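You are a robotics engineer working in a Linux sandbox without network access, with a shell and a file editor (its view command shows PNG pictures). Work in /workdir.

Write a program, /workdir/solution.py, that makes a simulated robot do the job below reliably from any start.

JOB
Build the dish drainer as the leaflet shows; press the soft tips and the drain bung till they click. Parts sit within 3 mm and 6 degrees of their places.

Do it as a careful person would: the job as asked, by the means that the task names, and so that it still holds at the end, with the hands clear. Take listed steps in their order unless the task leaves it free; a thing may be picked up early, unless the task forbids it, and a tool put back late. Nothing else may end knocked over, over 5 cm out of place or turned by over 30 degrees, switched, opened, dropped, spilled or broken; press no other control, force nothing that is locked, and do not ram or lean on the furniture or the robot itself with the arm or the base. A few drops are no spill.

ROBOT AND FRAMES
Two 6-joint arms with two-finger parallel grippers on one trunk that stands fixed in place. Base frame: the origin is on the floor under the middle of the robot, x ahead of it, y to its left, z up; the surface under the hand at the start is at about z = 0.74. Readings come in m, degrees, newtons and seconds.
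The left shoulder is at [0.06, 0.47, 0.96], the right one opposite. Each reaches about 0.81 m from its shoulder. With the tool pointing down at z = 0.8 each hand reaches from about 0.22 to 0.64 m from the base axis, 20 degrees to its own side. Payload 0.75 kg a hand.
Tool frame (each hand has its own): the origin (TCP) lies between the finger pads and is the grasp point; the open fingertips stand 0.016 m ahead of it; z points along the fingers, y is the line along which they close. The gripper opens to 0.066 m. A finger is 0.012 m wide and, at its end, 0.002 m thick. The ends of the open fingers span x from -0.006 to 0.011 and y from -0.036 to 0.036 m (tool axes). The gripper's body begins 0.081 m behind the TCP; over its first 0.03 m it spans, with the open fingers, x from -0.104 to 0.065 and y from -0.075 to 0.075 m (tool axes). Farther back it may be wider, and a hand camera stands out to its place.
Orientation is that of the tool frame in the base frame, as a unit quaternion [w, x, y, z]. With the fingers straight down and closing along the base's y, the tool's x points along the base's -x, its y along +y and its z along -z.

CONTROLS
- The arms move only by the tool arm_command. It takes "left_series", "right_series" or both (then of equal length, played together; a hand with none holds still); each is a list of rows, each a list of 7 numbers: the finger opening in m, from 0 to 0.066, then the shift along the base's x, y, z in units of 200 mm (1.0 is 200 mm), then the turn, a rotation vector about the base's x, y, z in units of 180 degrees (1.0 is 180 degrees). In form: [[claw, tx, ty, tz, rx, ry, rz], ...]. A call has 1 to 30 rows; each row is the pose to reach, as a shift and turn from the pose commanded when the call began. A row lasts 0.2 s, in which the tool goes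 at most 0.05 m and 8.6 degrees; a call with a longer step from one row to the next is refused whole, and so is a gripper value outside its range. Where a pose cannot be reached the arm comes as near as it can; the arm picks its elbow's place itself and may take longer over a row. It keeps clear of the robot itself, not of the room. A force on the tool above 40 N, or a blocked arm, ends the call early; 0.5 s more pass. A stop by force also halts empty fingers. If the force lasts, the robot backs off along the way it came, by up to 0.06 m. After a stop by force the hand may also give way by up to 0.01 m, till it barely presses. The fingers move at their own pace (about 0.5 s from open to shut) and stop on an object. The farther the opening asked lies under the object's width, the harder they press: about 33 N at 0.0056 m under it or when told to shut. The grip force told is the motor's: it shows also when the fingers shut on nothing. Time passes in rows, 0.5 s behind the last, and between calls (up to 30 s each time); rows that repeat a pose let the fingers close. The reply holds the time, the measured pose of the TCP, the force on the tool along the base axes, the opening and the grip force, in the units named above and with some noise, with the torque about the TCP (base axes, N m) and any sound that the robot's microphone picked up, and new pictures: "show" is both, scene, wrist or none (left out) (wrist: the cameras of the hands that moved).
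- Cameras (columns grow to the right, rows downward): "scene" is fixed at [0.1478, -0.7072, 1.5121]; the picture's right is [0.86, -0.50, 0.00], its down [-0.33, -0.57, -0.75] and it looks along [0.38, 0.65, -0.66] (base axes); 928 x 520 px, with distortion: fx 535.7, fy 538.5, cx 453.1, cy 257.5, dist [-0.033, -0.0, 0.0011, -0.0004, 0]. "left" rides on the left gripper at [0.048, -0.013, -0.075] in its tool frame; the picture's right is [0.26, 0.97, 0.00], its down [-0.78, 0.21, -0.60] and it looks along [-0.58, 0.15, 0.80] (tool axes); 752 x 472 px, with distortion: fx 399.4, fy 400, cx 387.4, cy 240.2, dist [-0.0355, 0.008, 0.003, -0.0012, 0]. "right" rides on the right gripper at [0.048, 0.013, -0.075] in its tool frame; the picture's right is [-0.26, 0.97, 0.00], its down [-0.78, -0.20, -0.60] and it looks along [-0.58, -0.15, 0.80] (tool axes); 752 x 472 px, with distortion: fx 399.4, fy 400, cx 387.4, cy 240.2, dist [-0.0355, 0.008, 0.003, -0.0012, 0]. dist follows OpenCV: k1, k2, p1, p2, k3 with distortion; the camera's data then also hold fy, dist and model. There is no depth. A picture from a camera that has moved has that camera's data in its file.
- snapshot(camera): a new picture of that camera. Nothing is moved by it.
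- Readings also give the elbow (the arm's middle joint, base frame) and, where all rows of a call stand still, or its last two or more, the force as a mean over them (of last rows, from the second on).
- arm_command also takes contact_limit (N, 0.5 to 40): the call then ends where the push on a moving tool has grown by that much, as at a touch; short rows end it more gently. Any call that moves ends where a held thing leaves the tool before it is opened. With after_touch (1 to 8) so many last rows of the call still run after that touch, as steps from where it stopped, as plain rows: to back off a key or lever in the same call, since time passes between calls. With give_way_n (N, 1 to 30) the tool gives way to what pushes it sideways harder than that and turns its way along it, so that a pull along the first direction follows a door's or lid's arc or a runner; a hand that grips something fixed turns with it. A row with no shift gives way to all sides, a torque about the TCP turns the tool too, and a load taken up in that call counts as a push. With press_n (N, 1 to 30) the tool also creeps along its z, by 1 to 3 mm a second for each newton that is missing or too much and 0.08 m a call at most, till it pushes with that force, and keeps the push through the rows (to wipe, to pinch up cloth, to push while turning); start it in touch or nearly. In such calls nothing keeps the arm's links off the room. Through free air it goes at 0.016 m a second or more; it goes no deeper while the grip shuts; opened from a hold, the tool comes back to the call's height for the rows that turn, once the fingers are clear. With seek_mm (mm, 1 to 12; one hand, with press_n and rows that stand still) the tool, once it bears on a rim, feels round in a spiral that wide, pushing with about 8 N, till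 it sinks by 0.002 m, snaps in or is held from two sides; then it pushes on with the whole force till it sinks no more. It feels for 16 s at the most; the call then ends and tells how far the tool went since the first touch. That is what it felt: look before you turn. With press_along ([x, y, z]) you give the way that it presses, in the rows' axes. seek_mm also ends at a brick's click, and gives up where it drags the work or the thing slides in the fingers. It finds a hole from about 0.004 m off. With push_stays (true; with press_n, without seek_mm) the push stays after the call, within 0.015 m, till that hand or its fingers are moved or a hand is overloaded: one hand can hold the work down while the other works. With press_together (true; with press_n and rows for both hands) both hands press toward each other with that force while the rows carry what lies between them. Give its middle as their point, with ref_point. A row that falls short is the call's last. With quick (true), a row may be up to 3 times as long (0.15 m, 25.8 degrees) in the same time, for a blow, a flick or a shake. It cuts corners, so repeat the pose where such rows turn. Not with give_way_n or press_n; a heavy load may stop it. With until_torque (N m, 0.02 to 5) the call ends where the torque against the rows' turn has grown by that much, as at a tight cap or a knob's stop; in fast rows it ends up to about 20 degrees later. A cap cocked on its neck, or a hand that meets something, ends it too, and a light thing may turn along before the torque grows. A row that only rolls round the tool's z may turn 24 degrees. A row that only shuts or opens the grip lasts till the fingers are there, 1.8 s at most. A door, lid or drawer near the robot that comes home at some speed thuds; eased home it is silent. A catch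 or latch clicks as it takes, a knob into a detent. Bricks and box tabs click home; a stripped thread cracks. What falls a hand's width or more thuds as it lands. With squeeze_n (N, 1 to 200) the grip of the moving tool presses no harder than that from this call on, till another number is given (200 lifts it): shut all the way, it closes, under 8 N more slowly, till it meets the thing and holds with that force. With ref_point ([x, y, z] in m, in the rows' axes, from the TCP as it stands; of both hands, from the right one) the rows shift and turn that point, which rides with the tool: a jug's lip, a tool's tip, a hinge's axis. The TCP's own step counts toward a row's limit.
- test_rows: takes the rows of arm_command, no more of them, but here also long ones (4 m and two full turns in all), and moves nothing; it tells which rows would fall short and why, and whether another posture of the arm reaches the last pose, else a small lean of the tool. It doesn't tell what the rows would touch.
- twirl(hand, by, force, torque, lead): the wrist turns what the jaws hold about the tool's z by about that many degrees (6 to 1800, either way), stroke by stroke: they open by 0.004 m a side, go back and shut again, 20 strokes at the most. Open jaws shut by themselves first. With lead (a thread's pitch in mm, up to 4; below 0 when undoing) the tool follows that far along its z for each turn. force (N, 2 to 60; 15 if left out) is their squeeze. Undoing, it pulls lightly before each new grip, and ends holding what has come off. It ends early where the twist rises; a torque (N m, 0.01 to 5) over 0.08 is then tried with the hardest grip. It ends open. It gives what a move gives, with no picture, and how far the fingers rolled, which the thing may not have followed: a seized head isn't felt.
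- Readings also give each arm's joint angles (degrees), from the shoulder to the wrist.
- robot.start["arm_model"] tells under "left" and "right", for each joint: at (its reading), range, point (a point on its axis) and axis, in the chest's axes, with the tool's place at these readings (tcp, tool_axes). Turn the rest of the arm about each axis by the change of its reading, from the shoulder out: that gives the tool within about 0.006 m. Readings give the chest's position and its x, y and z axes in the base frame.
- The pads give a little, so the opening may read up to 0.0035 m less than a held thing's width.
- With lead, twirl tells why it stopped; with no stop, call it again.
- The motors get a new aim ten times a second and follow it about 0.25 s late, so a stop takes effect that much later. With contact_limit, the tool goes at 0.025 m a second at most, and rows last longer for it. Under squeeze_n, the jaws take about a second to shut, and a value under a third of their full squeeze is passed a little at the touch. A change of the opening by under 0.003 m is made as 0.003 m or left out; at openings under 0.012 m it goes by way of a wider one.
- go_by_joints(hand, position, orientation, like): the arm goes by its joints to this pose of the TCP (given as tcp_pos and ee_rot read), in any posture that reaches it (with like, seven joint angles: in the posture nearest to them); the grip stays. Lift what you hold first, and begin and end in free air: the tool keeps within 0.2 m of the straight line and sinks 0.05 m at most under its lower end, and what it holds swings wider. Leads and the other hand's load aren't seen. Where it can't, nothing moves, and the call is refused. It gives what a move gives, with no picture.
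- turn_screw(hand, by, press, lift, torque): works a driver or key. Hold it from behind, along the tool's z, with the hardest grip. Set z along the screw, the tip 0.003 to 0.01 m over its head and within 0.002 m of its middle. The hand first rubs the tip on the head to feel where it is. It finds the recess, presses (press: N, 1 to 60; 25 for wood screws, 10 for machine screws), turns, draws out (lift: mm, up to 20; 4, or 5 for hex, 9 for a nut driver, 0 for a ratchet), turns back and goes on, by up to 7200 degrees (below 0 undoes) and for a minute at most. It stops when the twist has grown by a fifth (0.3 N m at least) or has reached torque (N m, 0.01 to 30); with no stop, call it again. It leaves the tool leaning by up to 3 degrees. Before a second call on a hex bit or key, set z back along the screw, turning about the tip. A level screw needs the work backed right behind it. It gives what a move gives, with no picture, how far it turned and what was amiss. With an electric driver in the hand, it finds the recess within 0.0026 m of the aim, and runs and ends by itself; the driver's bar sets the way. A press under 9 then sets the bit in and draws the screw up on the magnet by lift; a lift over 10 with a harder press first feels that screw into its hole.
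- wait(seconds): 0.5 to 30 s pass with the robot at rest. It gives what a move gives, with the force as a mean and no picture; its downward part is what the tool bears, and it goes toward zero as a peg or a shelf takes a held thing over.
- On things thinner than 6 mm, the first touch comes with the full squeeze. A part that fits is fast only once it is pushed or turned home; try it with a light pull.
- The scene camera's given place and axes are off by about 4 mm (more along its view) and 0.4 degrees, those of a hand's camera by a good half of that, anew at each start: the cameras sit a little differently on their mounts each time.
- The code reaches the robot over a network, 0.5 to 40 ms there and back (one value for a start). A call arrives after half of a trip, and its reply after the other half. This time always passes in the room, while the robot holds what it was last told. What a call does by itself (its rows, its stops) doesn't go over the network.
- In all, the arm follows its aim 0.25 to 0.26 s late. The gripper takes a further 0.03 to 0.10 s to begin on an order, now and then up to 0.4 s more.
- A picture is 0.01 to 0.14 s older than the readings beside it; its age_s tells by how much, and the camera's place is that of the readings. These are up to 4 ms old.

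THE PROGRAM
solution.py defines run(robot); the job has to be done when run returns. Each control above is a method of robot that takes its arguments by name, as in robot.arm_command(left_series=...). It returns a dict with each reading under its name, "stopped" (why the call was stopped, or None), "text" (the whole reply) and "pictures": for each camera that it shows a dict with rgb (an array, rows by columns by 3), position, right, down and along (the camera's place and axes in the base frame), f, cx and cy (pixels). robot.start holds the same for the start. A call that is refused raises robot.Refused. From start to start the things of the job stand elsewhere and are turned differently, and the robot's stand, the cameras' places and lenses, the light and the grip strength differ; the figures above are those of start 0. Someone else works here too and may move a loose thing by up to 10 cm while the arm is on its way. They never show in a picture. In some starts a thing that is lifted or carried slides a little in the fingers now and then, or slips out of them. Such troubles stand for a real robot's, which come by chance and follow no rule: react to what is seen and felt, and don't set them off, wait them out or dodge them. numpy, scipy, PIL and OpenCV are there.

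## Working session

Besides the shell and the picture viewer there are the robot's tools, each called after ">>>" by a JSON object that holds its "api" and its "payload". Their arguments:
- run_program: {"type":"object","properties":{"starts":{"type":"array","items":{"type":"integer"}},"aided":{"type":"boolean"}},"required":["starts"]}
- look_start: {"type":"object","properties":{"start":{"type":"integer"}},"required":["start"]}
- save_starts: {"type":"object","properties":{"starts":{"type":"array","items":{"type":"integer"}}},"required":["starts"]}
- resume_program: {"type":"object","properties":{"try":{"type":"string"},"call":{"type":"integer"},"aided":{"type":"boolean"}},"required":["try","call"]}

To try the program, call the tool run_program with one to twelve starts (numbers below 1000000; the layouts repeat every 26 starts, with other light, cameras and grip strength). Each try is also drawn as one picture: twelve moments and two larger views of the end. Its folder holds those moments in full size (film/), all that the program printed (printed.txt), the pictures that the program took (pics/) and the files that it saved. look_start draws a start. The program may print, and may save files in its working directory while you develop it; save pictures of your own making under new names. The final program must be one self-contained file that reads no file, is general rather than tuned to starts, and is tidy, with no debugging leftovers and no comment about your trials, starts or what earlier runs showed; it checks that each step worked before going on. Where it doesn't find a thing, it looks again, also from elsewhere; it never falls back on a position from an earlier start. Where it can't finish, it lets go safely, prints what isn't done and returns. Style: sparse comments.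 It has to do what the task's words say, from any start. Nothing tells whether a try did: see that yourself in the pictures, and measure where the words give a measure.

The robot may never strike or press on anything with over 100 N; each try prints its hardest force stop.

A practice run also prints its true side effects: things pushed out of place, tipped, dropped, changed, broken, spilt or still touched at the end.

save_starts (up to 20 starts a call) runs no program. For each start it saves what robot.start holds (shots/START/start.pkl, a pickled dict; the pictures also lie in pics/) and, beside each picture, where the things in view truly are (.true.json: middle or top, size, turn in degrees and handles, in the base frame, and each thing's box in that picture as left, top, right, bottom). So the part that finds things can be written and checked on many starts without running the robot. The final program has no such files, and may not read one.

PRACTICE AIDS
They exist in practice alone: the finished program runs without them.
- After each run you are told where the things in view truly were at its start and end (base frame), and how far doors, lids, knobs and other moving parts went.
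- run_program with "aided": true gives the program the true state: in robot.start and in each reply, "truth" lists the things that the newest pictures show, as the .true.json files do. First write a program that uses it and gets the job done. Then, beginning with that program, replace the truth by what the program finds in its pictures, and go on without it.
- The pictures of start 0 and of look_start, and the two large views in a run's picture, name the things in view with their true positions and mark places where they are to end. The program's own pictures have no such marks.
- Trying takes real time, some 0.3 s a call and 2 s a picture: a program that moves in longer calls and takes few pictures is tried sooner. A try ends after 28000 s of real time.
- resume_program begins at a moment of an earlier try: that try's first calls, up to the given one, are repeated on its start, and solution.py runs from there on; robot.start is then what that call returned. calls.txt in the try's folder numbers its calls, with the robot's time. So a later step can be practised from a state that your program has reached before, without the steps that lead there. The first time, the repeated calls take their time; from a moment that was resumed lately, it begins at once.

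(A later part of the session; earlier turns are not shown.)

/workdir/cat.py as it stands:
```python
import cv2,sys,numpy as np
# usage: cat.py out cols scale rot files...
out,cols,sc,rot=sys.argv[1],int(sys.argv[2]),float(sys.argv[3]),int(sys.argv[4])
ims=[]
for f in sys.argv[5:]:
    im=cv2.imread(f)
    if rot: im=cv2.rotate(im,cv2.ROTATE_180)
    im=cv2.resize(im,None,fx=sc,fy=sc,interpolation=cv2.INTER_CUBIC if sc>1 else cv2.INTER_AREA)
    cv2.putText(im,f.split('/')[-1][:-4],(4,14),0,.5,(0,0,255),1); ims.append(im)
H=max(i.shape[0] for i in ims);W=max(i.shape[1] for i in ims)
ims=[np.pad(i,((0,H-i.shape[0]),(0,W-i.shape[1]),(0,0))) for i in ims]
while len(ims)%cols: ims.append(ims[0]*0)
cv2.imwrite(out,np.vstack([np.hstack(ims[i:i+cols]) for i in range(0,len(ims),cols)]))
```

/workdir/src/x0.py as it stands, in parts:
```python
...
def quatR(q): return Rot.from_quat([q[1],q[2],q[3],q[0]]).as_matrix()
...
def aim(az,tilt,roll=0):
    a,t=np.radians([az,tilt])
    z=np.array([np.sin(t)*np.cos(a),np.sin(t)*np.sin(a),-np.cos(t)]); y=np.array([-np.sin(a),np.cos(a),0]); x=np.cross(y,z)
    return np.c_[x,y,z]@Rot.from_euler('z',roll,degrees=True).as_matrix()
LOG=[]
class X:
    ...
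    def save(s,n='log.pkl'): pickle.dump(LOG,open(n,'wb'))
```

View /workdir/v/a.png

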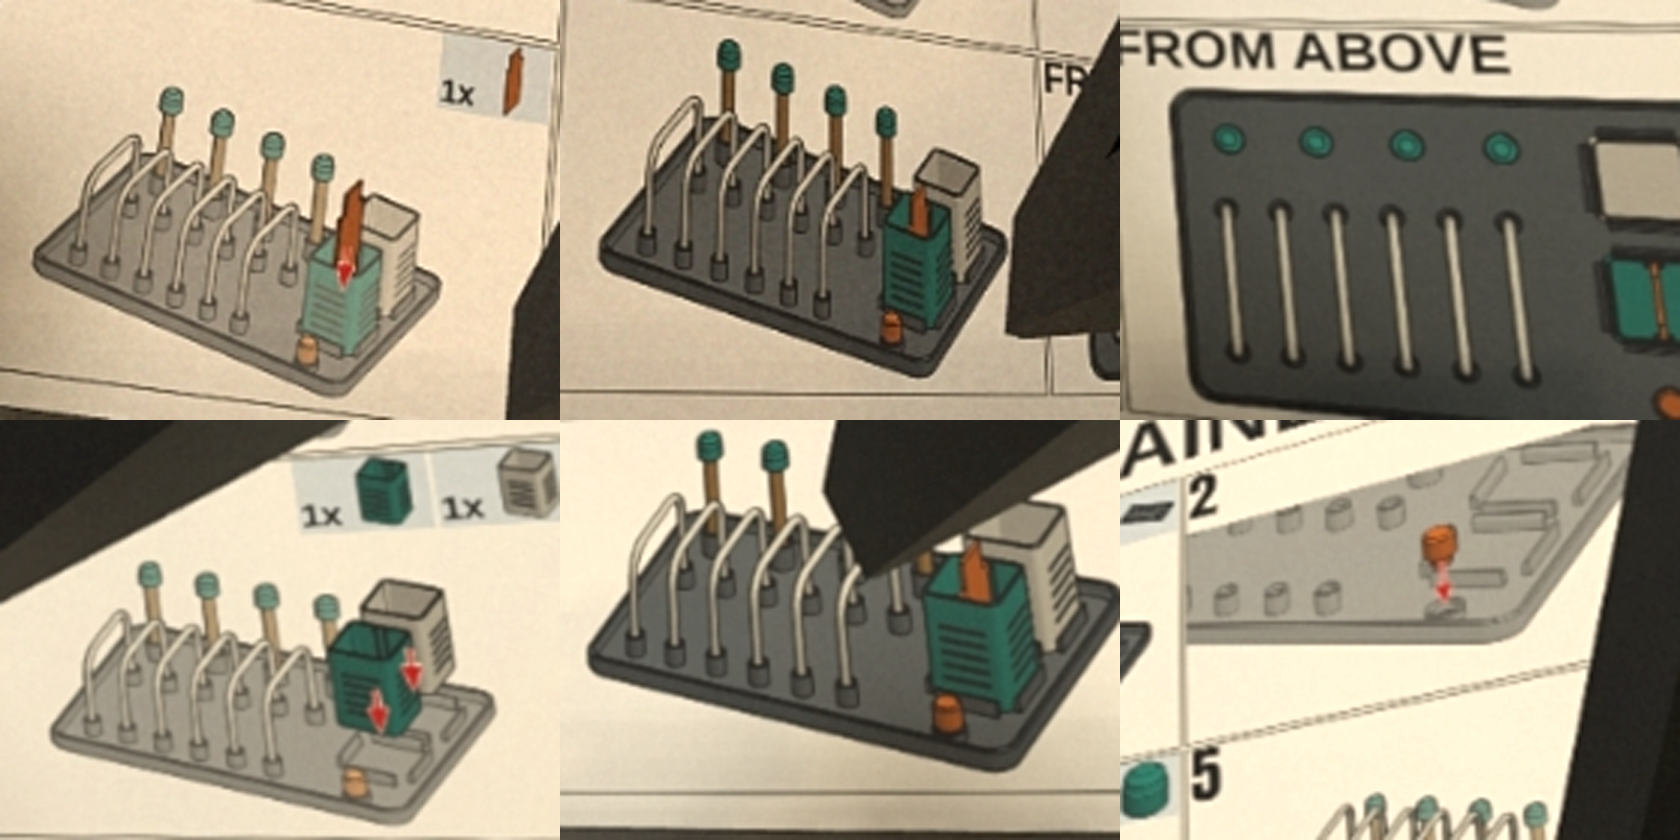

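View /workdir/v/b.png

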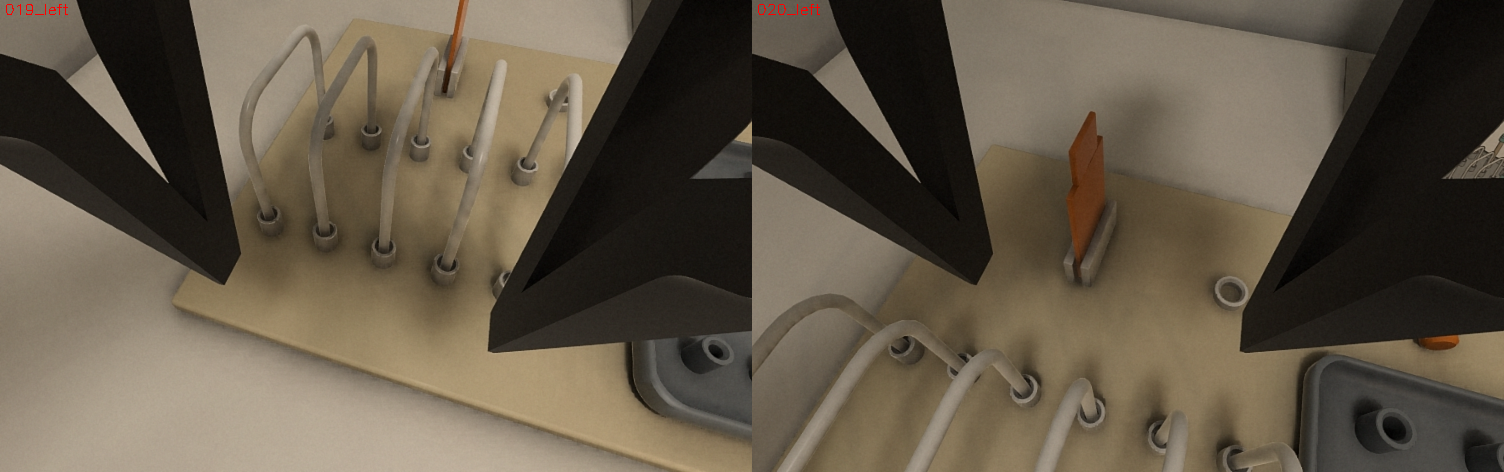

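View /workdir/runs/004_start0/film.png

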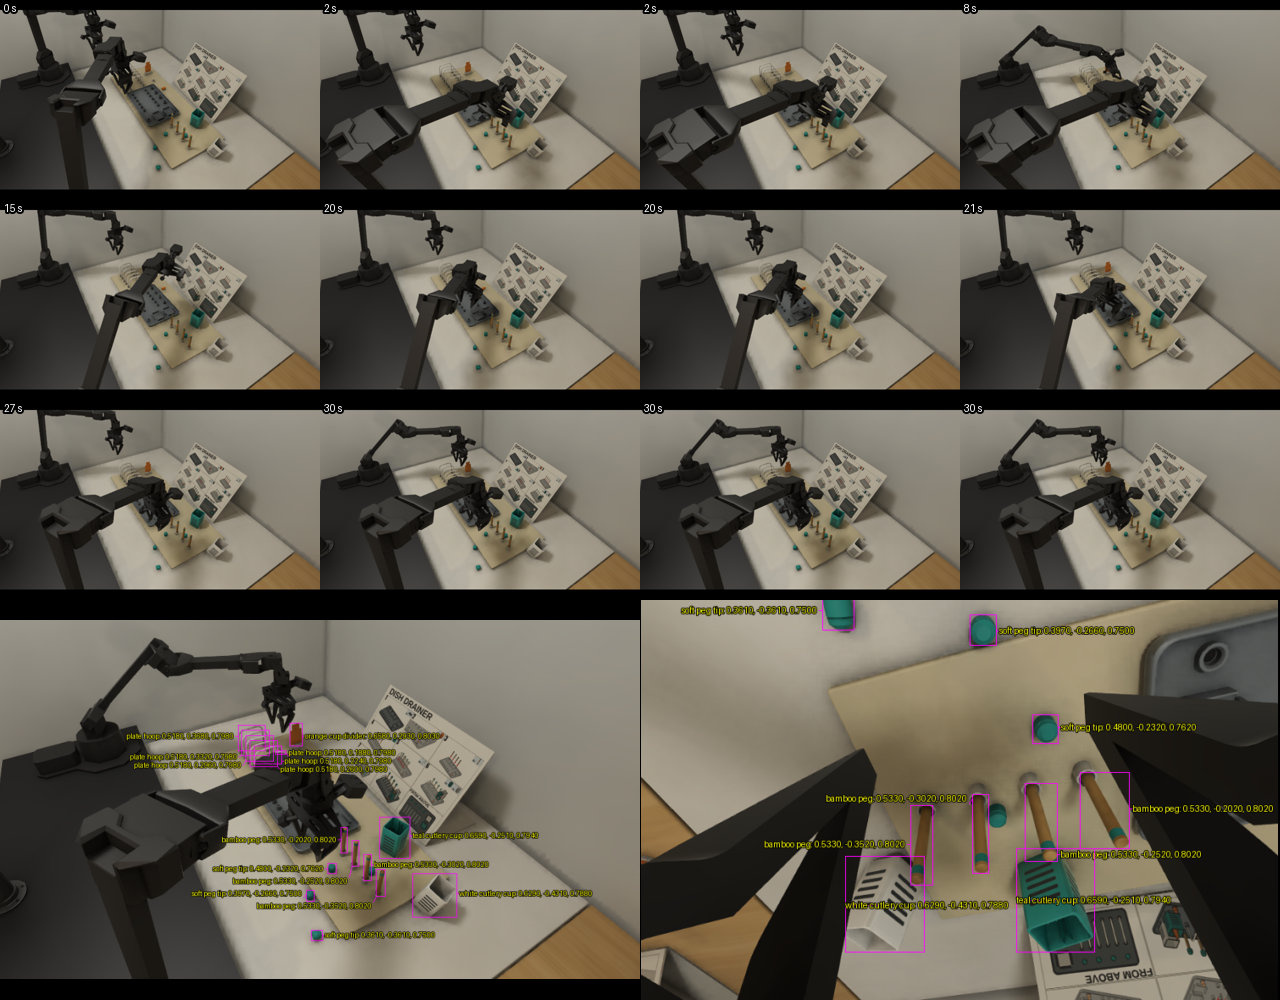

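```bash
cd /workdir
cat > lib0.py <<'E'
import numpy as np,cv2,pickle
def proj(c,P):
    R=np.array([c['right'],c['down'],c['along']]); X=(np.asarray(P)-c['position'])@R.T
    x,y=X[...,0]/X[...,2],X[...,1]/X[...,2]; k1,k2,p1,p2,k3=c['dist']; r2=x*x+y*y; f=1+r2*(k1+r2*(k2+r2*k3))
    return np.stack([c['f']*(x*f+2*p1*x*y+p2*(r2+2*x*x))+c['cx'],c['fy']*(y*f+p1*(r2+2*y*y)+2*p2*x*y)+c['cy']],-1)
def ortho(c,z,x0,x1,y0,y1,s):
    xs=np.arange(x1,x0,-1/s);ys=np.arange(y1,y0,-1/s)
    X,Y=np.meshgrid(xs,ys,indexing='ij'); uv=proj(c,np.stack([X,Y,X*0+z],-1)).astype(np.float32)
    im=cv2.remap(c['rgb'][:,:,::-1],uv[...,0],uv[...,1],cv2.INTER_CUBIC)
    return im
def grid(im,x0,x1,y0,y1,s,st=.02):
    for x in np.arange(np.ceil(x0/st)*st,x1,st):
        r=int(round((x1-x)*s)); cv2.line(im,(0,r),(12,r),(0,0,255)); cv2.putText(im,'%.2f'%x,(14,r+4),0,.4,(0,0,255))
        for y in np.arange(np.ceil(y0/st)*st,y1,st): cv2.circle(im,(int(round((y1-y)*s)),r),1,(0,255,255),-1)
    for y in np.arange(np.ceil(y0/st)*st,y1,st):
        r=int(round((y1-y)*s)); cv2.line(im,(r,0),(r,12),(0,0,255)); cv2.putText(im,'%.2f'%y,(r-15,24),0,.35,(0,0,255))
    return im
E
python3 - <<'E'
from lib0 import *
L=pickle.load(open('runs/004_start0/log.pkl','rb'))
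c=pickle.load(open('shots/11/start.pkl','rb'))['pictures']['scene']
b=(.38,.78,-.45,.45,1900)
a=grid(ortho(c,.752,*b),*b)
b=(.42,.68,-.17,.17,3000)
c2=pickle.load(open('shots/3/start.pkl','rb'))['pictures']['scene']
a2=np.hstack([grid(cv2.convertScaleAbs(ortho(k,.772,*b),alpha=1.8),*b) for k in (c,c2)])
cv2.imwrite('v/a.png',a);cv2.imwrite('v/b.png',a2)
E
```

```text
(no output)
```

View /workdir/v/a.png

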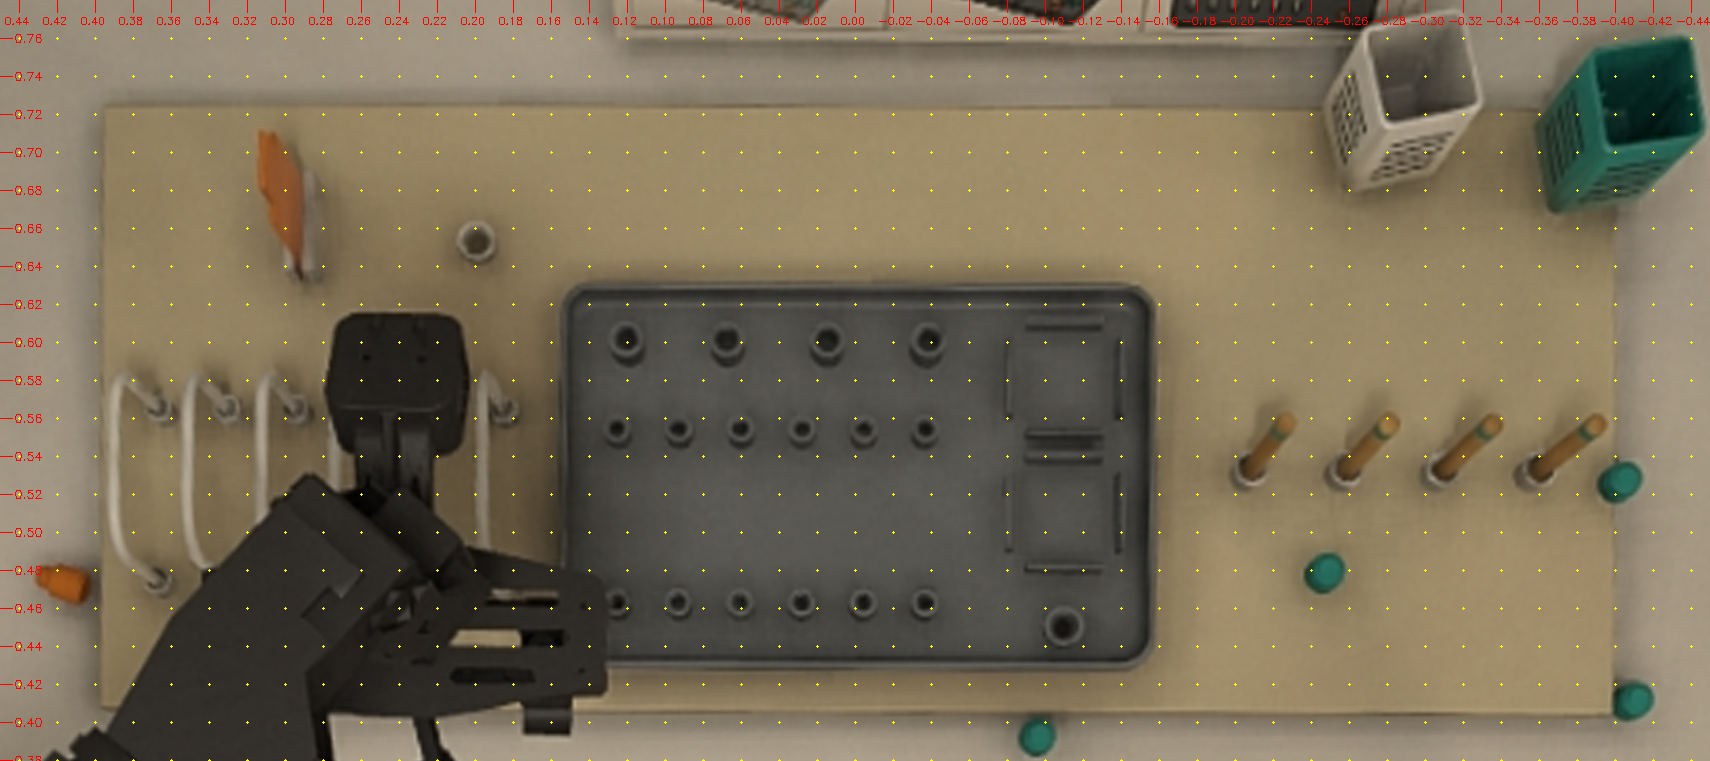

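View /workdir/v/b.png

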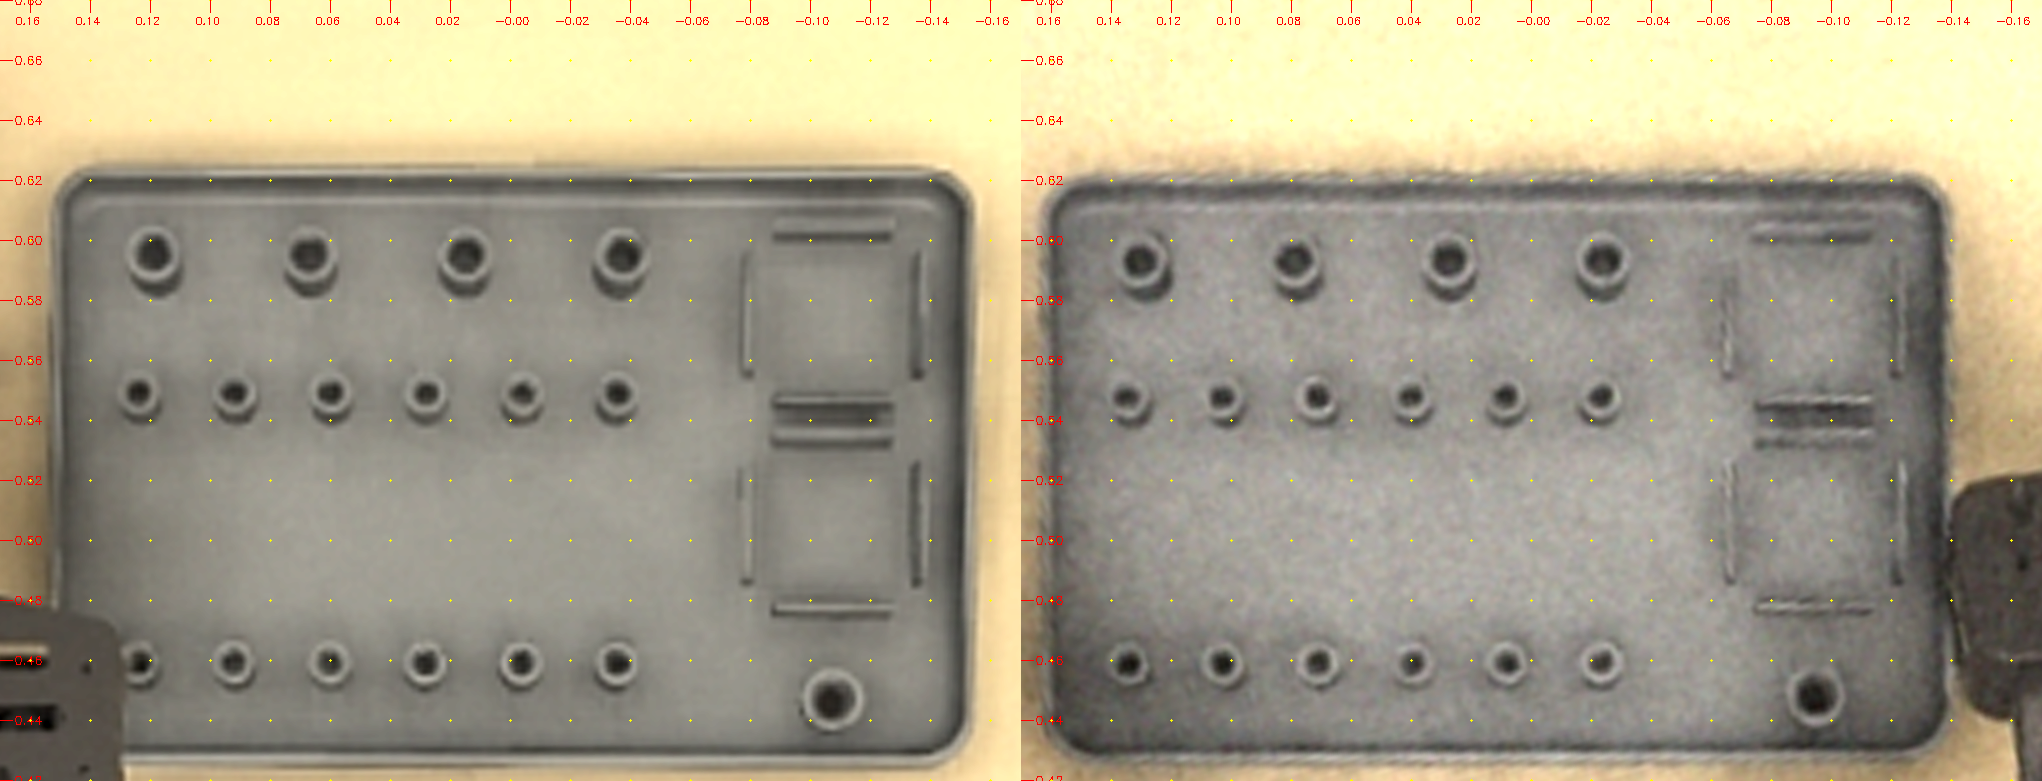

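```bash
cd /workdir; cat > src/kin0.py <<'E'
SIDE={'left':1,'right':-1}
def rx(a): c,s=np.cos(a),np.sin(a); return np.array([[1,0,0],[0,c,-s],[0,s,c]])
def ry(a): c,s=np.cos(a),np.sin(a); return np.array([[c,0,s],[0,1,0],[-s,0,c]])
def rz(a): c,s=np.cos(a),np.sin(a); return np.array([[c,-s,0],[s,c,0],[0,0,1]])
UP=np.array([.05955,0,.3]); L2=np.hypot(.05955,.3); A2=np.arctan2(.05955,.3); L3=.3; L4=.1997
def shoulder(h): return np.array([.06,.47*SIDE[h],.96])
def qread(r,h):
    q=np.radians(np.array(r[h+'_joint angles'])[[0,1,3,4,5,6]])
    return q*np.array([-SIDE[h],1,1,-SIDE[h],1,-SIDE[h]])
def chain(h,q):
    S=shoulder(h); R1=rz(q[0]); R2=R1@ry(q[1]); E=S+R2@UP; R3=R2@ry(q[2]); W=E+R3[:,2]*L3
    R4=R3@rz(q[3]); R5=R4@ry(q[4]); R6=R5@rz(q[5])
    return W+R6[:,2]*L4,R6,np.array([S,S,E,W,W,W]),np.array([R1[:,2],R1[:,1],R1[:,1],R3[:,2],R4[:,1],R5[:,2]])
def fk(h,q): return chain(h,q)[:2]
def jac(h,q):
    p,R,o,a=chain(h,q); return np.vstack([np.cross(a,p-o).T,a.T])
def ik(h,p,R,near=None):
    d=p-R[:,2]*L4-shoulder(h); r=np.hypot(d[0],d[1]); D=np.hypot(r,d[2])
    c=(D*D-L2*L2-L3*L3)/(2*L2*L3)
    if abs(c)>1: return None
    b=np.arccos(c); u=np.arctan2(r,d[2])-np.arctan2(L3*np.sin(b),L2+L3*c)
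    q=[np.arctan2(d[1],d[0]),u-A2,b+A2]
    M=(rz(q[0])@ry(q[1]+q[2])).T@R
    s=np.array([np.arctan2(M[1,2],M[0,2]),np.arccos(np.clip(M[2,2],-1,1)),np.arctan2(M[2,1],-M[2,0])])
    wrap=lambda a:(a+np.pi)%(2*np.pi)-np.pi
    t=wrap(np.array([s[0]+np.pi,-s[1],s[2]+np.pi]))
    if near is not None and np.abs(t-near[3:]).sum()<np.abs(s-near[3:]).sum(): s=t
    return np.r_[q,s]
LO=np.radians([-175,-104,2,-175,-105,-175]); HI=np.radians([175,70,178,175,126,175])
E
cat > t1.py <<'E'
exec(open('src/x0.py').read()); exec(open('src/kin0.py').read())
np.set_printoptions(precision=2,suppress=True,linewidth=150)
L=pickle.load(open('runs/004_start0/log.pkl','rb'))
for r in L:
    h=r['hand']; q=qread(r,h); p,R=fk(h,q); Rr=quatR(r[h+'_ee_rot'])
    qi=ik(h,np.array(r[h+'_tcp_pos']),Rr,q); qc=ik(h,*r['cmd'],q)
    print(h[0],(p-r[h+'_tcp_pos'])*1e3,Rot.from_matrix(R@Rr.T).as_rotvec(degrees=True),np.degrees(qi-q),np.degrees(qc-q))
E
python3 t1.py
```

```text
r [0.34 0.11 0.62] [ 0.06 -0.06  0.05] [ 0.03  0.    0.1  -0.08 -0.04  0.1 ] [ 0.32 -0.98  1.   -1.26 -1.28  0.82]
l [0.02 0.19 0.36] [ 0.   -0.02 -0.13] [-0.04  0.06 -0.05  0.1   0.03 -0.21] [-0.09  0.64 -1.64  0.73  0.38 -0.48]
l [-0.11  0.02 -0.2 ] [0.1  0.1  0.02] [ 0.01 -0.17  0.35 -0.01 -0.32 -0.03] [-0.03  0.65 -1.82  0.86  0.91 -0.37]
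l [-0.25 -0.35  0.52] [-0.07  0.02 -0.09] [ 0.01  0.07 -0.04  0.15  0.01 -0.15] [-0.37 -1.94 -1.3   1.06  0.73 -0.91]
l [-0.34 -0.24  0.34] [ 0.06 -0.1  -0.1 ] [ 0.04  0.1  -0.15 -0.06  0.1  -0.06] [-0.43  1.   -2.76  1.55  0.89 -1.48]
l [-0.05 -0.08  0.05] [-0.05  0.09  0.  ] [-0.02 -0.04  0.06  0.08 -0.09 -0.03] [-0.05 -1.01 -0.58  0.4   0.8  -0.45]
r [ 0.02 -0.25  0.13] [-0.04 -0.04 -0.1 ] [-0.01  0.06 -0.09  0.13  0.03 -0.13] [ 0.63  0.96 -1.82 -1.64  0.65  1.32]
r [-0.06  0.18  0.08] [-0.1  -0.03  0.13] [-0.01 -0.05  0.13 -0.02 -0.09  0.18] [ 0.28  1.46 -3.19 -1.47  1.06  1.45]
r [-0.21 -0.09 -0.57] [-0.05  0.09  0.11] [ 0.02 -0.02 -0.02 -0.19 -0.02  0.25] [ 0.38 -1.37 -1.73 -1.68  0.88  1.79]
r [-0.3   0.37 -0.03] [-0.03  0.01  0.11] [-0.06 -0.05  0.08  0.02 -0.06  0.05] [ 0.3   0.02 -2.25 -0.42  1.4   0.41]
r [-0.4   0.   -0.39] [-0.05  0.13  0.13] [-0.01 -0.07  0.05 -0.04 -0.12  0.13] [ 0.47 -1.11 -1.28 -1.    0.38  0.97]
r [ 0.17 -0.17  0.36] [ 0.06  0.03 -0.02] [ 0.05  0.06 -0.05 -0.06  0.02  0.04] [ 0.48  1.6  -2.91 -0.9   1.41  0.78]
r [-0.13 -0.39  0.11] [-0.01 -0.01  0.04] [ 0.04  0.06 -0.07  0.02  0.02  0.06] [ 0.3  -0.26 -0.52 -0.7  -0.22  0.9 ]
r [-0.5   0.19 -0.13] [-0.01  0.1   0.02] [-0.04 -0.01 -0.02 -0.04 -0.07 -0.01] [ 0.2  -0.61 -0.87 -0.8   0.07  0.6 ]
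l [-0.03 -0.06  0.16] [-0.07  0.12 -0.03] [-0.05 -0.02  0.07  0.14 -0.11 -0.16] [-0.2   0.86 -0.79  0.3   0.34 -0.5 ]
l [-0.02  0.21  0.28] [ 0.01 -0.03 -0.06] [-0.01  0.06 -0.07 -0.02  0.02 -0.07] [-0.03  1.19 -2.27  0.4   1.29 -0.23]
```

```bash
cd /workdir; cat >> src/x0.py <<'E'
def both(x,tg,n=None,hold=1,**k):
    ser={}
    for h,(p,R) in tg.items():
        p0,R0=x.cmd[h]; d=np.array(p)-p0; rv=Rot.from_matrix(R@R0.T).as_rotvec()
        ser[h]=(d,rv)
    n=n or max(max(1,int(np.ceil(max(np.linalg.norm(d)/.04,np.degrees(np.linalg.norm(rv))/8)))) for d,rv in ser.values())
    a={h+'_series':[[float(v) for v in [x.w[h],*(d*min(i,n)/n/.2),*(rv*min(i,n)/n/np.pi)]] for i in range(1,n+hold+1)] for h,(d,rv) in ser.items()}
    r=x.r.arm_command(**a,**k); x.cmd.update(tg); x.last=r
    LOG.append(dict(r,cmd=dict(x.cmd))); return r
E
cat src/x0.py src/kin0.py > solution.py; cat >> solution.py <<'E'
def run(robot):
    x=X(robot); rng=np.random.default_rng(0)
    t=time.time()
    for (px,py,pz,az,ti) in [(.45,.3,1.0,-20,10),(.68,.3,1.0,-30,45),(.36,.4,.92,20,30)]:
        q0={h:ik(h,np.array([px,py*SIDE[h],pz]),aim(az*SIDE[h],ti),qread(x.last,h)) for h in SIDE}
        both(x,{h:fk(h,q0[h]) for h in SIDE})
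        LOG.append(dict(robot.wait(seconds=3),cmd=dict(x.cmd)))
        for k in list(range(1,9))+list(range(7,-9,-1))+list(range(-7,1)):
            both(x,{h:fk(h,q0[h]+np.radians(.4*k)*np.array([1,1,-1,1,1,1])) for h in SIDE},hold=0)
        for k in range(20):
            both(x,{h:fk(h,q0[h]+np.radians(rng.uniform(-3,3,6))) for h in SIDE},hold=int(rng.integers(0,3)))
    print(time.time()-t,len(LOG),x.last['time'])
    x.save()
E
```

```text
(no output)
```

>>> {"api": "run_program", "payload": {"starts": [0,1]}}

```text
start 0: the program ran to its end; ended at 157 s after 162 calls; force stops 0; side effects: none; picture: runs/005_start0/film.png
truly, at the start (base frame, m): plate hoop middle [0.518, 0.368, 0.798], turned -90.0 degrees; plate hoop middle [0.518, 0.332, 0.798], turned -90.0 degrees; plate hoop middle [0.518, 0.296, 0.798], turned -90.0 degrees; plate hoop middle [0.518, 0.26, 0.798], turned -90.0 degrees; plate hoop middle [0.518, 0.224, 0.798], turned -90.0 degrees; plate hoop middle [0.518, 0.188, 0.798], turned -90.0 degrees; bamboo peg middle [0.533, -0.202, 0.802], turned 90.0 degrees; bamboo peg middle [0.533, -0.252, 0.802], turned 90.0 degrees; bamboo peg middle [0.533, -0.302, 0.802], turned 90.0 degrees; bamboo peg middle [0.533, -0.352, 0.802], turned 90.0 degrees; white cutlery cup middle [0.629, -0.431, 0.788], turned -73.0 degrees; teal cutlery cup middle [0.659, -0.251, 0.794], turned 108.0 degrees; orange cup divider middle [0.658, 0.293, 0.803], turned -90.0 degrees; soft peg tip middle [0.361, -0.361, 0.75], turned -105.0 degrees; soft peg tip middle [0.397, -0.266, 0.75], turned -93.0 degrees; soft peg tip middle [0.48, -0.232, 0.762], turned 151.0 degrees
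truly, at the end (base frame, m): plate hoop middle [0.518, 0.368, 0.798], turned -90.0 degrees; plate hoop middle [0.518, 0.332, 0.798], turned -90.0 degrees; plate hoop middle [0.518, 0.296, 0.798], turned -90.0 degrees; plate hoop middle [0.518, 0.26, 0.798], turned -90.0 degrees; plate hoop middle [0.518, 0.224, 0.798], turned -90.0 degrees; plate hoop middle [0.518, 0.188, 0.798], turned -90.0 degrees; bamboo peg middle [0.533, -0.202, 0.802], turned 90.0 degrees; bamboo peg middle [0.533, -0.252, 0.802], turned 90.0 degrees; bamboo peg middle [0.533, -0.302, 0.802], turned 90.0 degrees; bamboo peg middle [0.533, -0.352, 0.802], turned 90.0 degrees; white cutlery cup middle [0.629, -0.431, 0.788], turned -73.0 degrees; teal cutlery cup middle [0.659, -0.251, 0.794], turned 108.0 degrees; orange cup divider middle [0.658, 0.293, 0.803], turned -90.0 degrees; soft peg tip middle [0.561, -0.289, 0.762], turned -173.0 degrees; orange drain bung middle [0.665, 0.089, 0.761], turned -81.0 degrees; mineral cartridge middle [0.548, -0.711, 0.782], turned 90.0 degrees
130.88780164718628 162 157.4

start 1: the program ran to its end; ended at 159 s after 162 calls; force stops 0; side effects: none; picture: runs/005_start1/film.png
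truly, at the start (base frame, m): plate hoop middle [0.518, 0.368, 0.798], turned -90.0 degrees; plate hoop middle [0.518, 0.332, 0.798], turned -90.0 degrees; plate hoop middle [0.518, 0.296, 0.798], turned -90.0 degrees; plate hoop middle [0.518, 0.26, 0.798], turned -90.0 degrees; plate hoop middle [0.518, 0.224, 0.798], turned -90.0 degrees; plate hoop middle [0.518, 0.188, 0.798], turned -90.0 degrees; bamboo peg middle [0.533, -0.202, 0.802], turned 90.0 degrees; bamboo peg middle [0.533, -0.252, 0.802], turned 90.0 degrees; bamboo peg middle [0.533, -0.302, 0.802], turned 90.0 degrees; bamboo peg middle [0.533, -0.352, 0.802], turned 90.0 degrees; white cutlery cup middle [0.602, -0.207, 0.794], turned 165.0 degrees; teal cutlery cup middle [0.723, -0.378, 0.794], turned 86.0 degrees; orange cup divider middle [0.658, 0.293, 0.803], turned -90.0 degrees; soft peg tip middle [0.376, -0.312, 0.751], turned -54.0 degrees; soft peg tip middle [0.485, -0.204, 0.762], turned -37.0 degrees; soft peg tip middle [0.497, -0.395, 0.762], turned 104.0 degrees
truly, at the end (base frame, m): plate hoop middle [0.518, 0.368, 0.798], turned -90.0 degrees; plate hoop middle [0.518, 0.332, 0.798], turned -90.0 degrees; plate hoop middle [0.518, 0.296, 0.798], turned -90.0 degrees; plate hoop middle [0.518, 0.26, 0.798], turned -90.0 degrees; plate hoop middle [0.518, 0.224, 0.798], turned -90.0 degrees; plate hoop middle [0.518, 0.188, 0.798], turned -90.0 degrees; bamboo peg middle [0.533, -0.202, 0.802], turned 90.0 degrees; bamboo peg middle [0.533, -0.252, 0.802], turned 90.0 degrees; bamboo peg middle [0.533, -0.302, 0.802], turned 90.0 degrees; bamboo peg middle [0.533, -0.352, 0.802], turned 90.0 degrees; white cutlery cup middle [0.602, -0.207, 0.794], turned 165.0 degrees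; teal cutlery cup middle [0.723, -0.378, 0.794], turned 86.0 degrees; orange cup divider middle [0.658, 0.293, 0.803], turned -90.0 degrees; soft peg tip middle [0.485, -0.204, 0.762], turned -37.0 degrees; soft peg tip middle [0.497, -0.395, 0.762], turned 104.0 degrees; soft peg tip middle [0.379, -0.062, 0.751], turned 140.0 degrees
130.2398738861084 162 158.7
```

```bash
cd /workdir; ls -l --time-style=full-iso runs/005_start*/{solution.py,log.pkl} ; cat > t2.py <<'E'
exec(open('src/x0.py').read()); exec(open('src/kin0.py').read())
import cv2
def plot(series,w=560,h=200,title='',xr=None,yr=None,line=True):
    im=np.full((h,w,3),255,np.uint8)
    allx=np.concatenate([s[0] for s in series]); ally=np.concatenate([s[1] for s in series])
    x0,x1=xr or (allx.min(),allx.max()); y0,y1=yr or (ally.min(),ally.max())
    f=lambda x,y:(int(35+(x-x0)/(x1-x0+1e-9)*(w-45)),int(h-15-(y-y0)/(y1-y0+1e-9)*(h-30)))
    cv2.line(im,f(x0,0),f(x1,0),(180,180,180))
    for k,(x,y) in enumerate(series):
        c=[(200,0,0),(0,0,220),(0,150,0),(0,150,200),(200,0,200),(0,0,0)][k%6]
        P=[f(a,b) for a,b in zip(x,y)]
        for p in P: cv2.circle(im,p,2,c,-1)
        if line: cv2.polylines(im,[np.array(P)],False,c)
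    cv2.putText(im,title,(40,11),0,.4,(0,0,0)); cv2.putText(im,'%.2f'%y1,(0,20),0,.35,(0,0,0)); cv2.putText(im,'%.2f'%y0,(0,h-14),0,.35,(0,0,0))
    cv2.putText(im,'%.2f'%x0,(30,h-2),0,.35,(0,0,0));cv2.putText(im,'%.2f'%x1,(w-45,h-2),0,.35,(0,0,0))
    return im
if __name__=='__main__':
    D={}
    for s in (0,1):
        L=pickle.load(open(f'runs/005_start{s}/log.pkl','rb'))
        for h in SIDE:
            q=np.array([qread(r,h) for r in L]); qc=np.array([ik(h,*r['cmd'][h],qq) for r,qq in zip(L,q)])
            D[s,h]=np.degrees(q),np.degrees(qc)
    ims=[]
    for j in range(6):
        ims.append(plot([(np.arange(162),(qc-q)[:,j]*(SIDE[k[1]] if j in(0,3,5) else 1)) for k,(q,qc) in D.items()],1500,170,'j%d cmd-meas'%(j+1)))
    cv2.imwrite('v/a.png',np.vstack(ims))
E
python3 t2.py
```

```text
-rw-r--r-- 1 agent agent 374196 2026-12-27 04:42:38.142871914 +0000 runs/005_start0/log.pkl
-rw-r--r-- 1 agent agent   4659 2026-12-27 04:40:26.616079889 +0000 runs/005_start0/solution.py
-rw-r--r-- 1 agent agent 374716 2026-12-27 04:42:37.291277425 +0000 runs/005_start1/log.pkl
-rw-r--r-- 1 agent agent   4659 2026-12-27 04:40:26.333602640 +0000 runs/005_start1/solution.py
```

View /workdir/v/a.png

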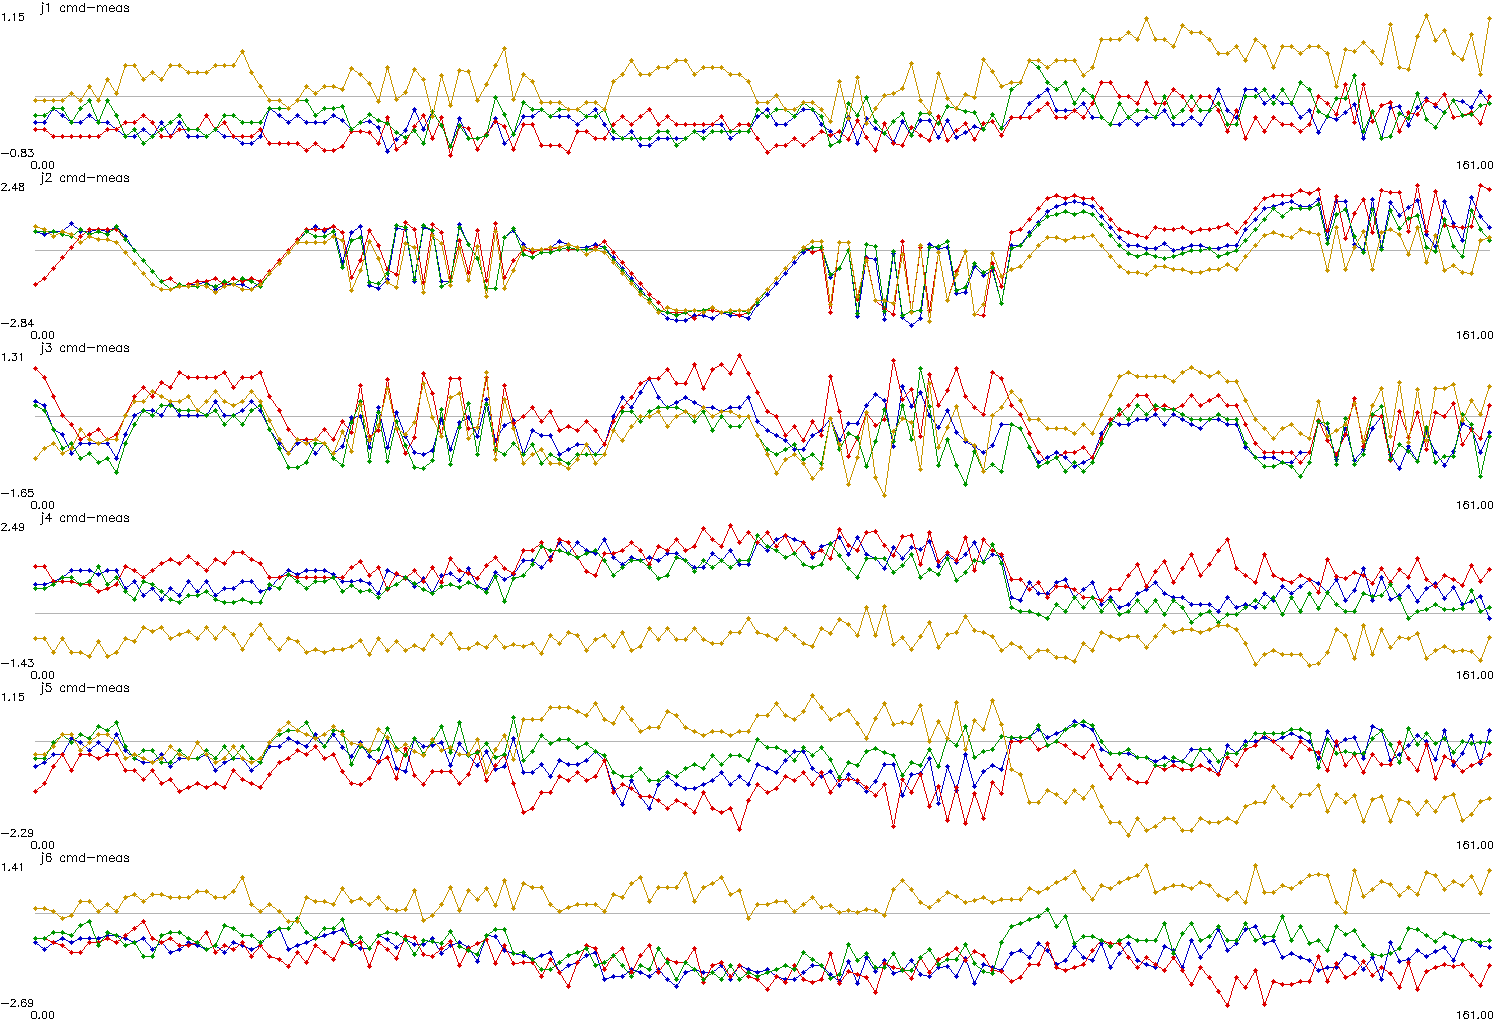

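```bash
cd /workdir; cat > t3.py <<'E'
from t2 import *
from scipy.optimize import least_squares
np.set_printoptions(precision=2,suppress=True,linewidth=170)
ims=[[] for j in range(6)]
for s in (0,1):
    L=pickle.load(open(f'runs/005_start{s}/log.pkl','rb'))
    for h in SIDE:
        q=np.array([qread(r,h) for r in L])
        q2=np.array([ik(h,np.array(r[h+'_tcp_pos']),quatR(r[h+'_ee_rot']),qq) for r,qq in zip(L,q)])
        print('read noise',np.degrees(q2-q).std(0))
        def lev(q):
            p,R,o,a=chain(h,q); W=o[3];E=o[2]; S=o[0]
            g=lambda c,j:np.cross(a[j],c-o[j])[2]*-1
            G=W+R[:,2]*.09
            return np.array([0,g((S+E)/2,1)*1.0+g((E+W)/2,1)*1.2+g(G,1)*.9,g((E+W)/2,2)*1.2+g(G,2)*.9,g(G,3)*.9,g(G,4)*.9,0])*9.81
        T=np.array([lev(x) for x in q])
        def model(v):
            Ro=Rot.from_rotvec(v[3:6]/57.3).as_matrix()
            R0=L[0]['cmd'][h][1]
            qc=np.array([ik(h,r['cmd'][h][0]+v[:3]/1e3,r['cmd'][h][1]@Ro,qq) for r,qq in zip(L,q)])
            f=np.radians(v[6:12]+np.abs(T)*np.r_[0,v[17:19],0,0,0]); c=qc+np.radians(T*np.r_[0,v[12:16],0])
            prev=np.vstack([q[:1],q[:-1]])
            return qc,np.clip(prev,c-f,c+f)
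        res=least_squares(lambda v:np.r_[np.degrees(model(v)[1]-q)[1:].ravel(),v*.01],np.r_[np.zeros(6),.15,1,.5,.1,.1,.1,np.zeros(7)],loss='soft_l1',f_scale=.2)
        v=res.x; print(s,h,'off',v[:6],'db',v[6:12],v[17:19],'sag',v[12:16]); qc,qm=model(v)
        print('   res',np.degrees(qm-q)[1:].std(0), 'T',T[[10,60,120]][:,1:3].ravel())
        e=np.array([fk(h,a)[0]-np.array(r[h+'_tcp_pos']) for a,r in zip(qm,L)])*1e3
        print('   mm',e[1:].std(0))
        for j in range(6): ims[j].append((np.arange(162),np.degrees(qc-q)[:,j]))
cv2.imwrite('v/a.png',np.vstack([plot(ims[j],1500,150,'j%d'%(j+1)) for j in range(6)]))
for r in L[54:75]: print(r['right_tcp_pos'],r['cmd']['right'][0]*1e3,r['right_joint angles'],r['right_wrist_force'])
E
python3 t3.py
```

```text
read noise [0.05 0.05 0.07 0.1  0.08 0.12]
0 left off [-0.37  0.51  6.71  0.85 -0.69  0.14] db [0.11 0.56 0.17 0.15 0.26 0.09] [0.07 0.05] sag [0.16 0.09 0.4  0.44]
   res [0.1  0.1  0.16 0.21 0.18 0.24] T [ 7.18  4.44 10.42  4.87  3.72  3.88]
   mm [0.49 0.49 0.78]
read noise [0.05 0.05 0.07 0.1  0.08 0.11]
0 right off [-0.02 -0.14 10.08 -1.06 -0.86 -0.08] db [0.13 0.46 0.31 0.15 0.28 0.17] [0.07 0.05] sag [0.15 0.1  0.72 0.32]
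   res [0.1  0.1  0.16 0.21 0.19 0.25] T [ 7.19  4.44 10.43  4.87  3.69  3.89]
   mm [0.49 0.51 0.78]
read noise [0.05 0.04 0.06 0.1  0.07 0.11]
1 left off [-0.5   0.65  5.24  0.63 -0.68  0.15] db [0.14 0.55 0.65 0.14 0.26 0.13] [ 0.06 -0.04] sag [0.15 0.07 0.5  0.4 ]
   res [0.14 0.12 0.17 0.2  0.19 0.25] T [ 7.18  4.44 10.42  4.87  3.76  3.88]
   mm [0.6  0.79 0.82]
read noise [0.04 0.05 0.07 0.1  0.08 0.11]
1 right off [ 1.88 -0.23  6.8   0.65 -0.99 -0.14] db [0.2  0.39 0.69 0.17 0.25 0.18] [ 0.08 -0.04] sag [0.15 0.13 0.79 0.26]
   res [0.14 0.14 0.19 0.23 0.2  0.27] T [ 7.25  4.43 10.42  4.88  3.83  3.84]
   mm [0.65 0.73 0.94]
[0.6779, -0.2994, 0.9945] [ 680. -300. 1000.] [11.6, 32.1, 0.0, 66.6, 19.5, 40.0, -28.4] [-19.5, -2.7, -2.7]
[0.6786, -0.2997, 0.9952] [ 680. -300. 1000.] [11.5, 32.2, 0.0, 66.4, 19.6, 40.0, -28.5] [-13.1, -1.3, -1.1]
[0.6793, -0.2984, 0.9937] [ 679.09 -294.37  997.99] [11.6, 32.6, 0.0, 65.9, 19.7, 40.4, -28.1] [-20.3, -5.2, -4.0]
[0.6781, -0.2919, 0.9917] [ 678.12 -288.73  995.98] [12.0, 32.9, 0.0, 65.8, 20.6, 40.5, -28.2] [-17.1, -3.7, -2.6]
[0.677, -0.2871, 0.9891] [ 677.08 -283.09  993.99] [12.4, 33.3, 0.0, 65.4, 20.8, 40.9, -28.0] [-19.8, -4.5, -3.5]
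[0.6758, -0.2815, 0.9875] [ 675.97 -277.46  992.  ] [12.7, 33.6, 0.0, 65.1, 21.5, 41.3, -27.5] [-16.2, -3.3, -2.8]
[0.6747, -0.2764, 0.9852] [ 674.8  -271.82  990.02] [13.1, 34.1, 0.0, 64.5, 21.8, 41.8, -27.0] [-20.0, -4.7, -3.4]
[0.674, -0.2695, 0.9822] [ 673.57 -266.19  988.04] [13.6, 34.8, 0.0, 63.8, 21.8, 42.3, -26.6] [-19.4, -4.4, -3.5]
[0.6728, -0.2639, 0.9813] [ 672.26 -260.57  986.08] [14.0, 35.0, 0.0, 63.8, 22.5, 42.4, -26.2] [-18.6, -5.1, -3.9]
[0.6712, -0.2589, 0.9783] [ 670.9  -254.94  984.12] [14.3, 35.5, 0.0, 63.2, 23.0, 43.2, -26.0] [-20.0, -4.5, -3.7]
[0.6725, -0.2604, 0.9783] [ 672.26 -260.57  986.08] [14.3, 35.5, 0.0, 63.1, 22.3, 42.9, -25.9] [3.5, 0.4, 2.9]
[0.6739, -0.2647, 0.9755] [ 673.57 -266.19  988.04] [14.0, 35.5, 0.0, 63.7, 22.3, 42.1, -26.4] [13.6, 3.7, 4.5]
[0.6751, -0.2693, 0.9746] [ 674.8  -271.82  990.02] [13.8, 35.5, 0.0, 63.8, 21.4, 42.0, -26.4] [12.2, 3.8, 3.2]
[0.6766, -0.2757, 0.9732] [ 675.97 -277.46  992.  ] [13.2, 35.5, 0.0, 64.0, 21.1, 41.9, -26.6] [18.6, 4.5, 1.9]
[0.6783, -0.281, 0.972] [ 677.08 -283.09  993.99] [12.8, 35.4, 0.0, 64.4, 21.2, 41.4, -27.7] [21.2, 5.5, 2.7]
[0.6792, -0.2857, 0.9702] [ 678.12 -288.73  995.98] [12.5, 35.4, 0.0, 64.7, 20.5, 41.0, -27.7] [23.1, 5.2, 0.5]
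[0.6806, -0.291, 0.9729] [ 679.09 -294.37  997.99] [12.1, 34.8, 0.0, 65.4, 20.4, 40.2, -28.1] [23.2, 4.7, 0.7]
[0.6816, -0.2964, 0.9749] [ 680. -300. 1000.] [11.8, 34.5, 0.0, 65.6, 19.7, 39.9, -28.5] [21.6, 4.4, 0.7]
[0.682, -0.3019, 0.9778] [ 680.84 -305.63 1002.02] [11.4, 34.1, 0.0, 65.9, 19.3, 39.8, -28.5] [22.8, 4.5, 1.3]
[0.6829, -0.3086, 0.9794] [ 681.62 -311.26 1004.04] [10.8, 33.7, 0.0, 66.4, 19.2, 39.5, -29.7] [22.5, 3.1, 2.0]
[0.684, -0.3137, 0.9814] [ 682.34 -316.89 1006.08] [10.5, 33.4, 0.0, 66.6, 18.5, 39.2, -29.7] [22.2, 4.5, 1.4]
```

```bash
cd /workdir; cat >> t3.py <<'E'
E
cat > t4.py <<'E'
from t2 import *
np.set_printoptions(precision=2,suppress=True,linewidth=170)
off={(0,'left'):[-0.37,0.51,6.71,0.85,-0.69,0.14],(0,'right'):[-0.02,-0.14,10.08,-1.06,-0.86,-0.08],(1,'left'):[-0.5,0.65,5.24,0.63,-0.68,0.15],(1,'right'):[1.88,-0.23,6.8,0.65,-0.99,-0.14]}
ims=[[] for j in range(6)]
for s in (0,1):
    L=pickle.load(open(f'runs/005_start{s}/log.pkl','rb'))
    for h in SIDE:
        v=np.array(off[s,h]); Ro=Rot.from_rotvec(v[3:6]/57.3).as_matrix()
        q=np.array([qread(r,h) for r in L])
        qc=np.array([ik(h,r['cmd'][h][0]+v[:3]/1e3,r['cmd'][h][1]@Ro,qq) for r,qq in zip(L,q)])
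        tau=np.array([jac(h,a).T@np.r_[r[h+'_wrist_force'],r[h+'_ft_torque']] for a,r in zip(q,L)])
        for j in range(6):
            ims[j].append((np.degrees(qc-q)[:,j],tau[:,j]))
cv2.imwrite('v/a.png',np.vstack([np.hstack([plot(ims[j],500,330,'j%d tau vs dq'%(j+1),line=False) for j in js]) for js in((0,1,2),(3,4,5))]))
E
python3 t4.py
```

```text
(no output)
```

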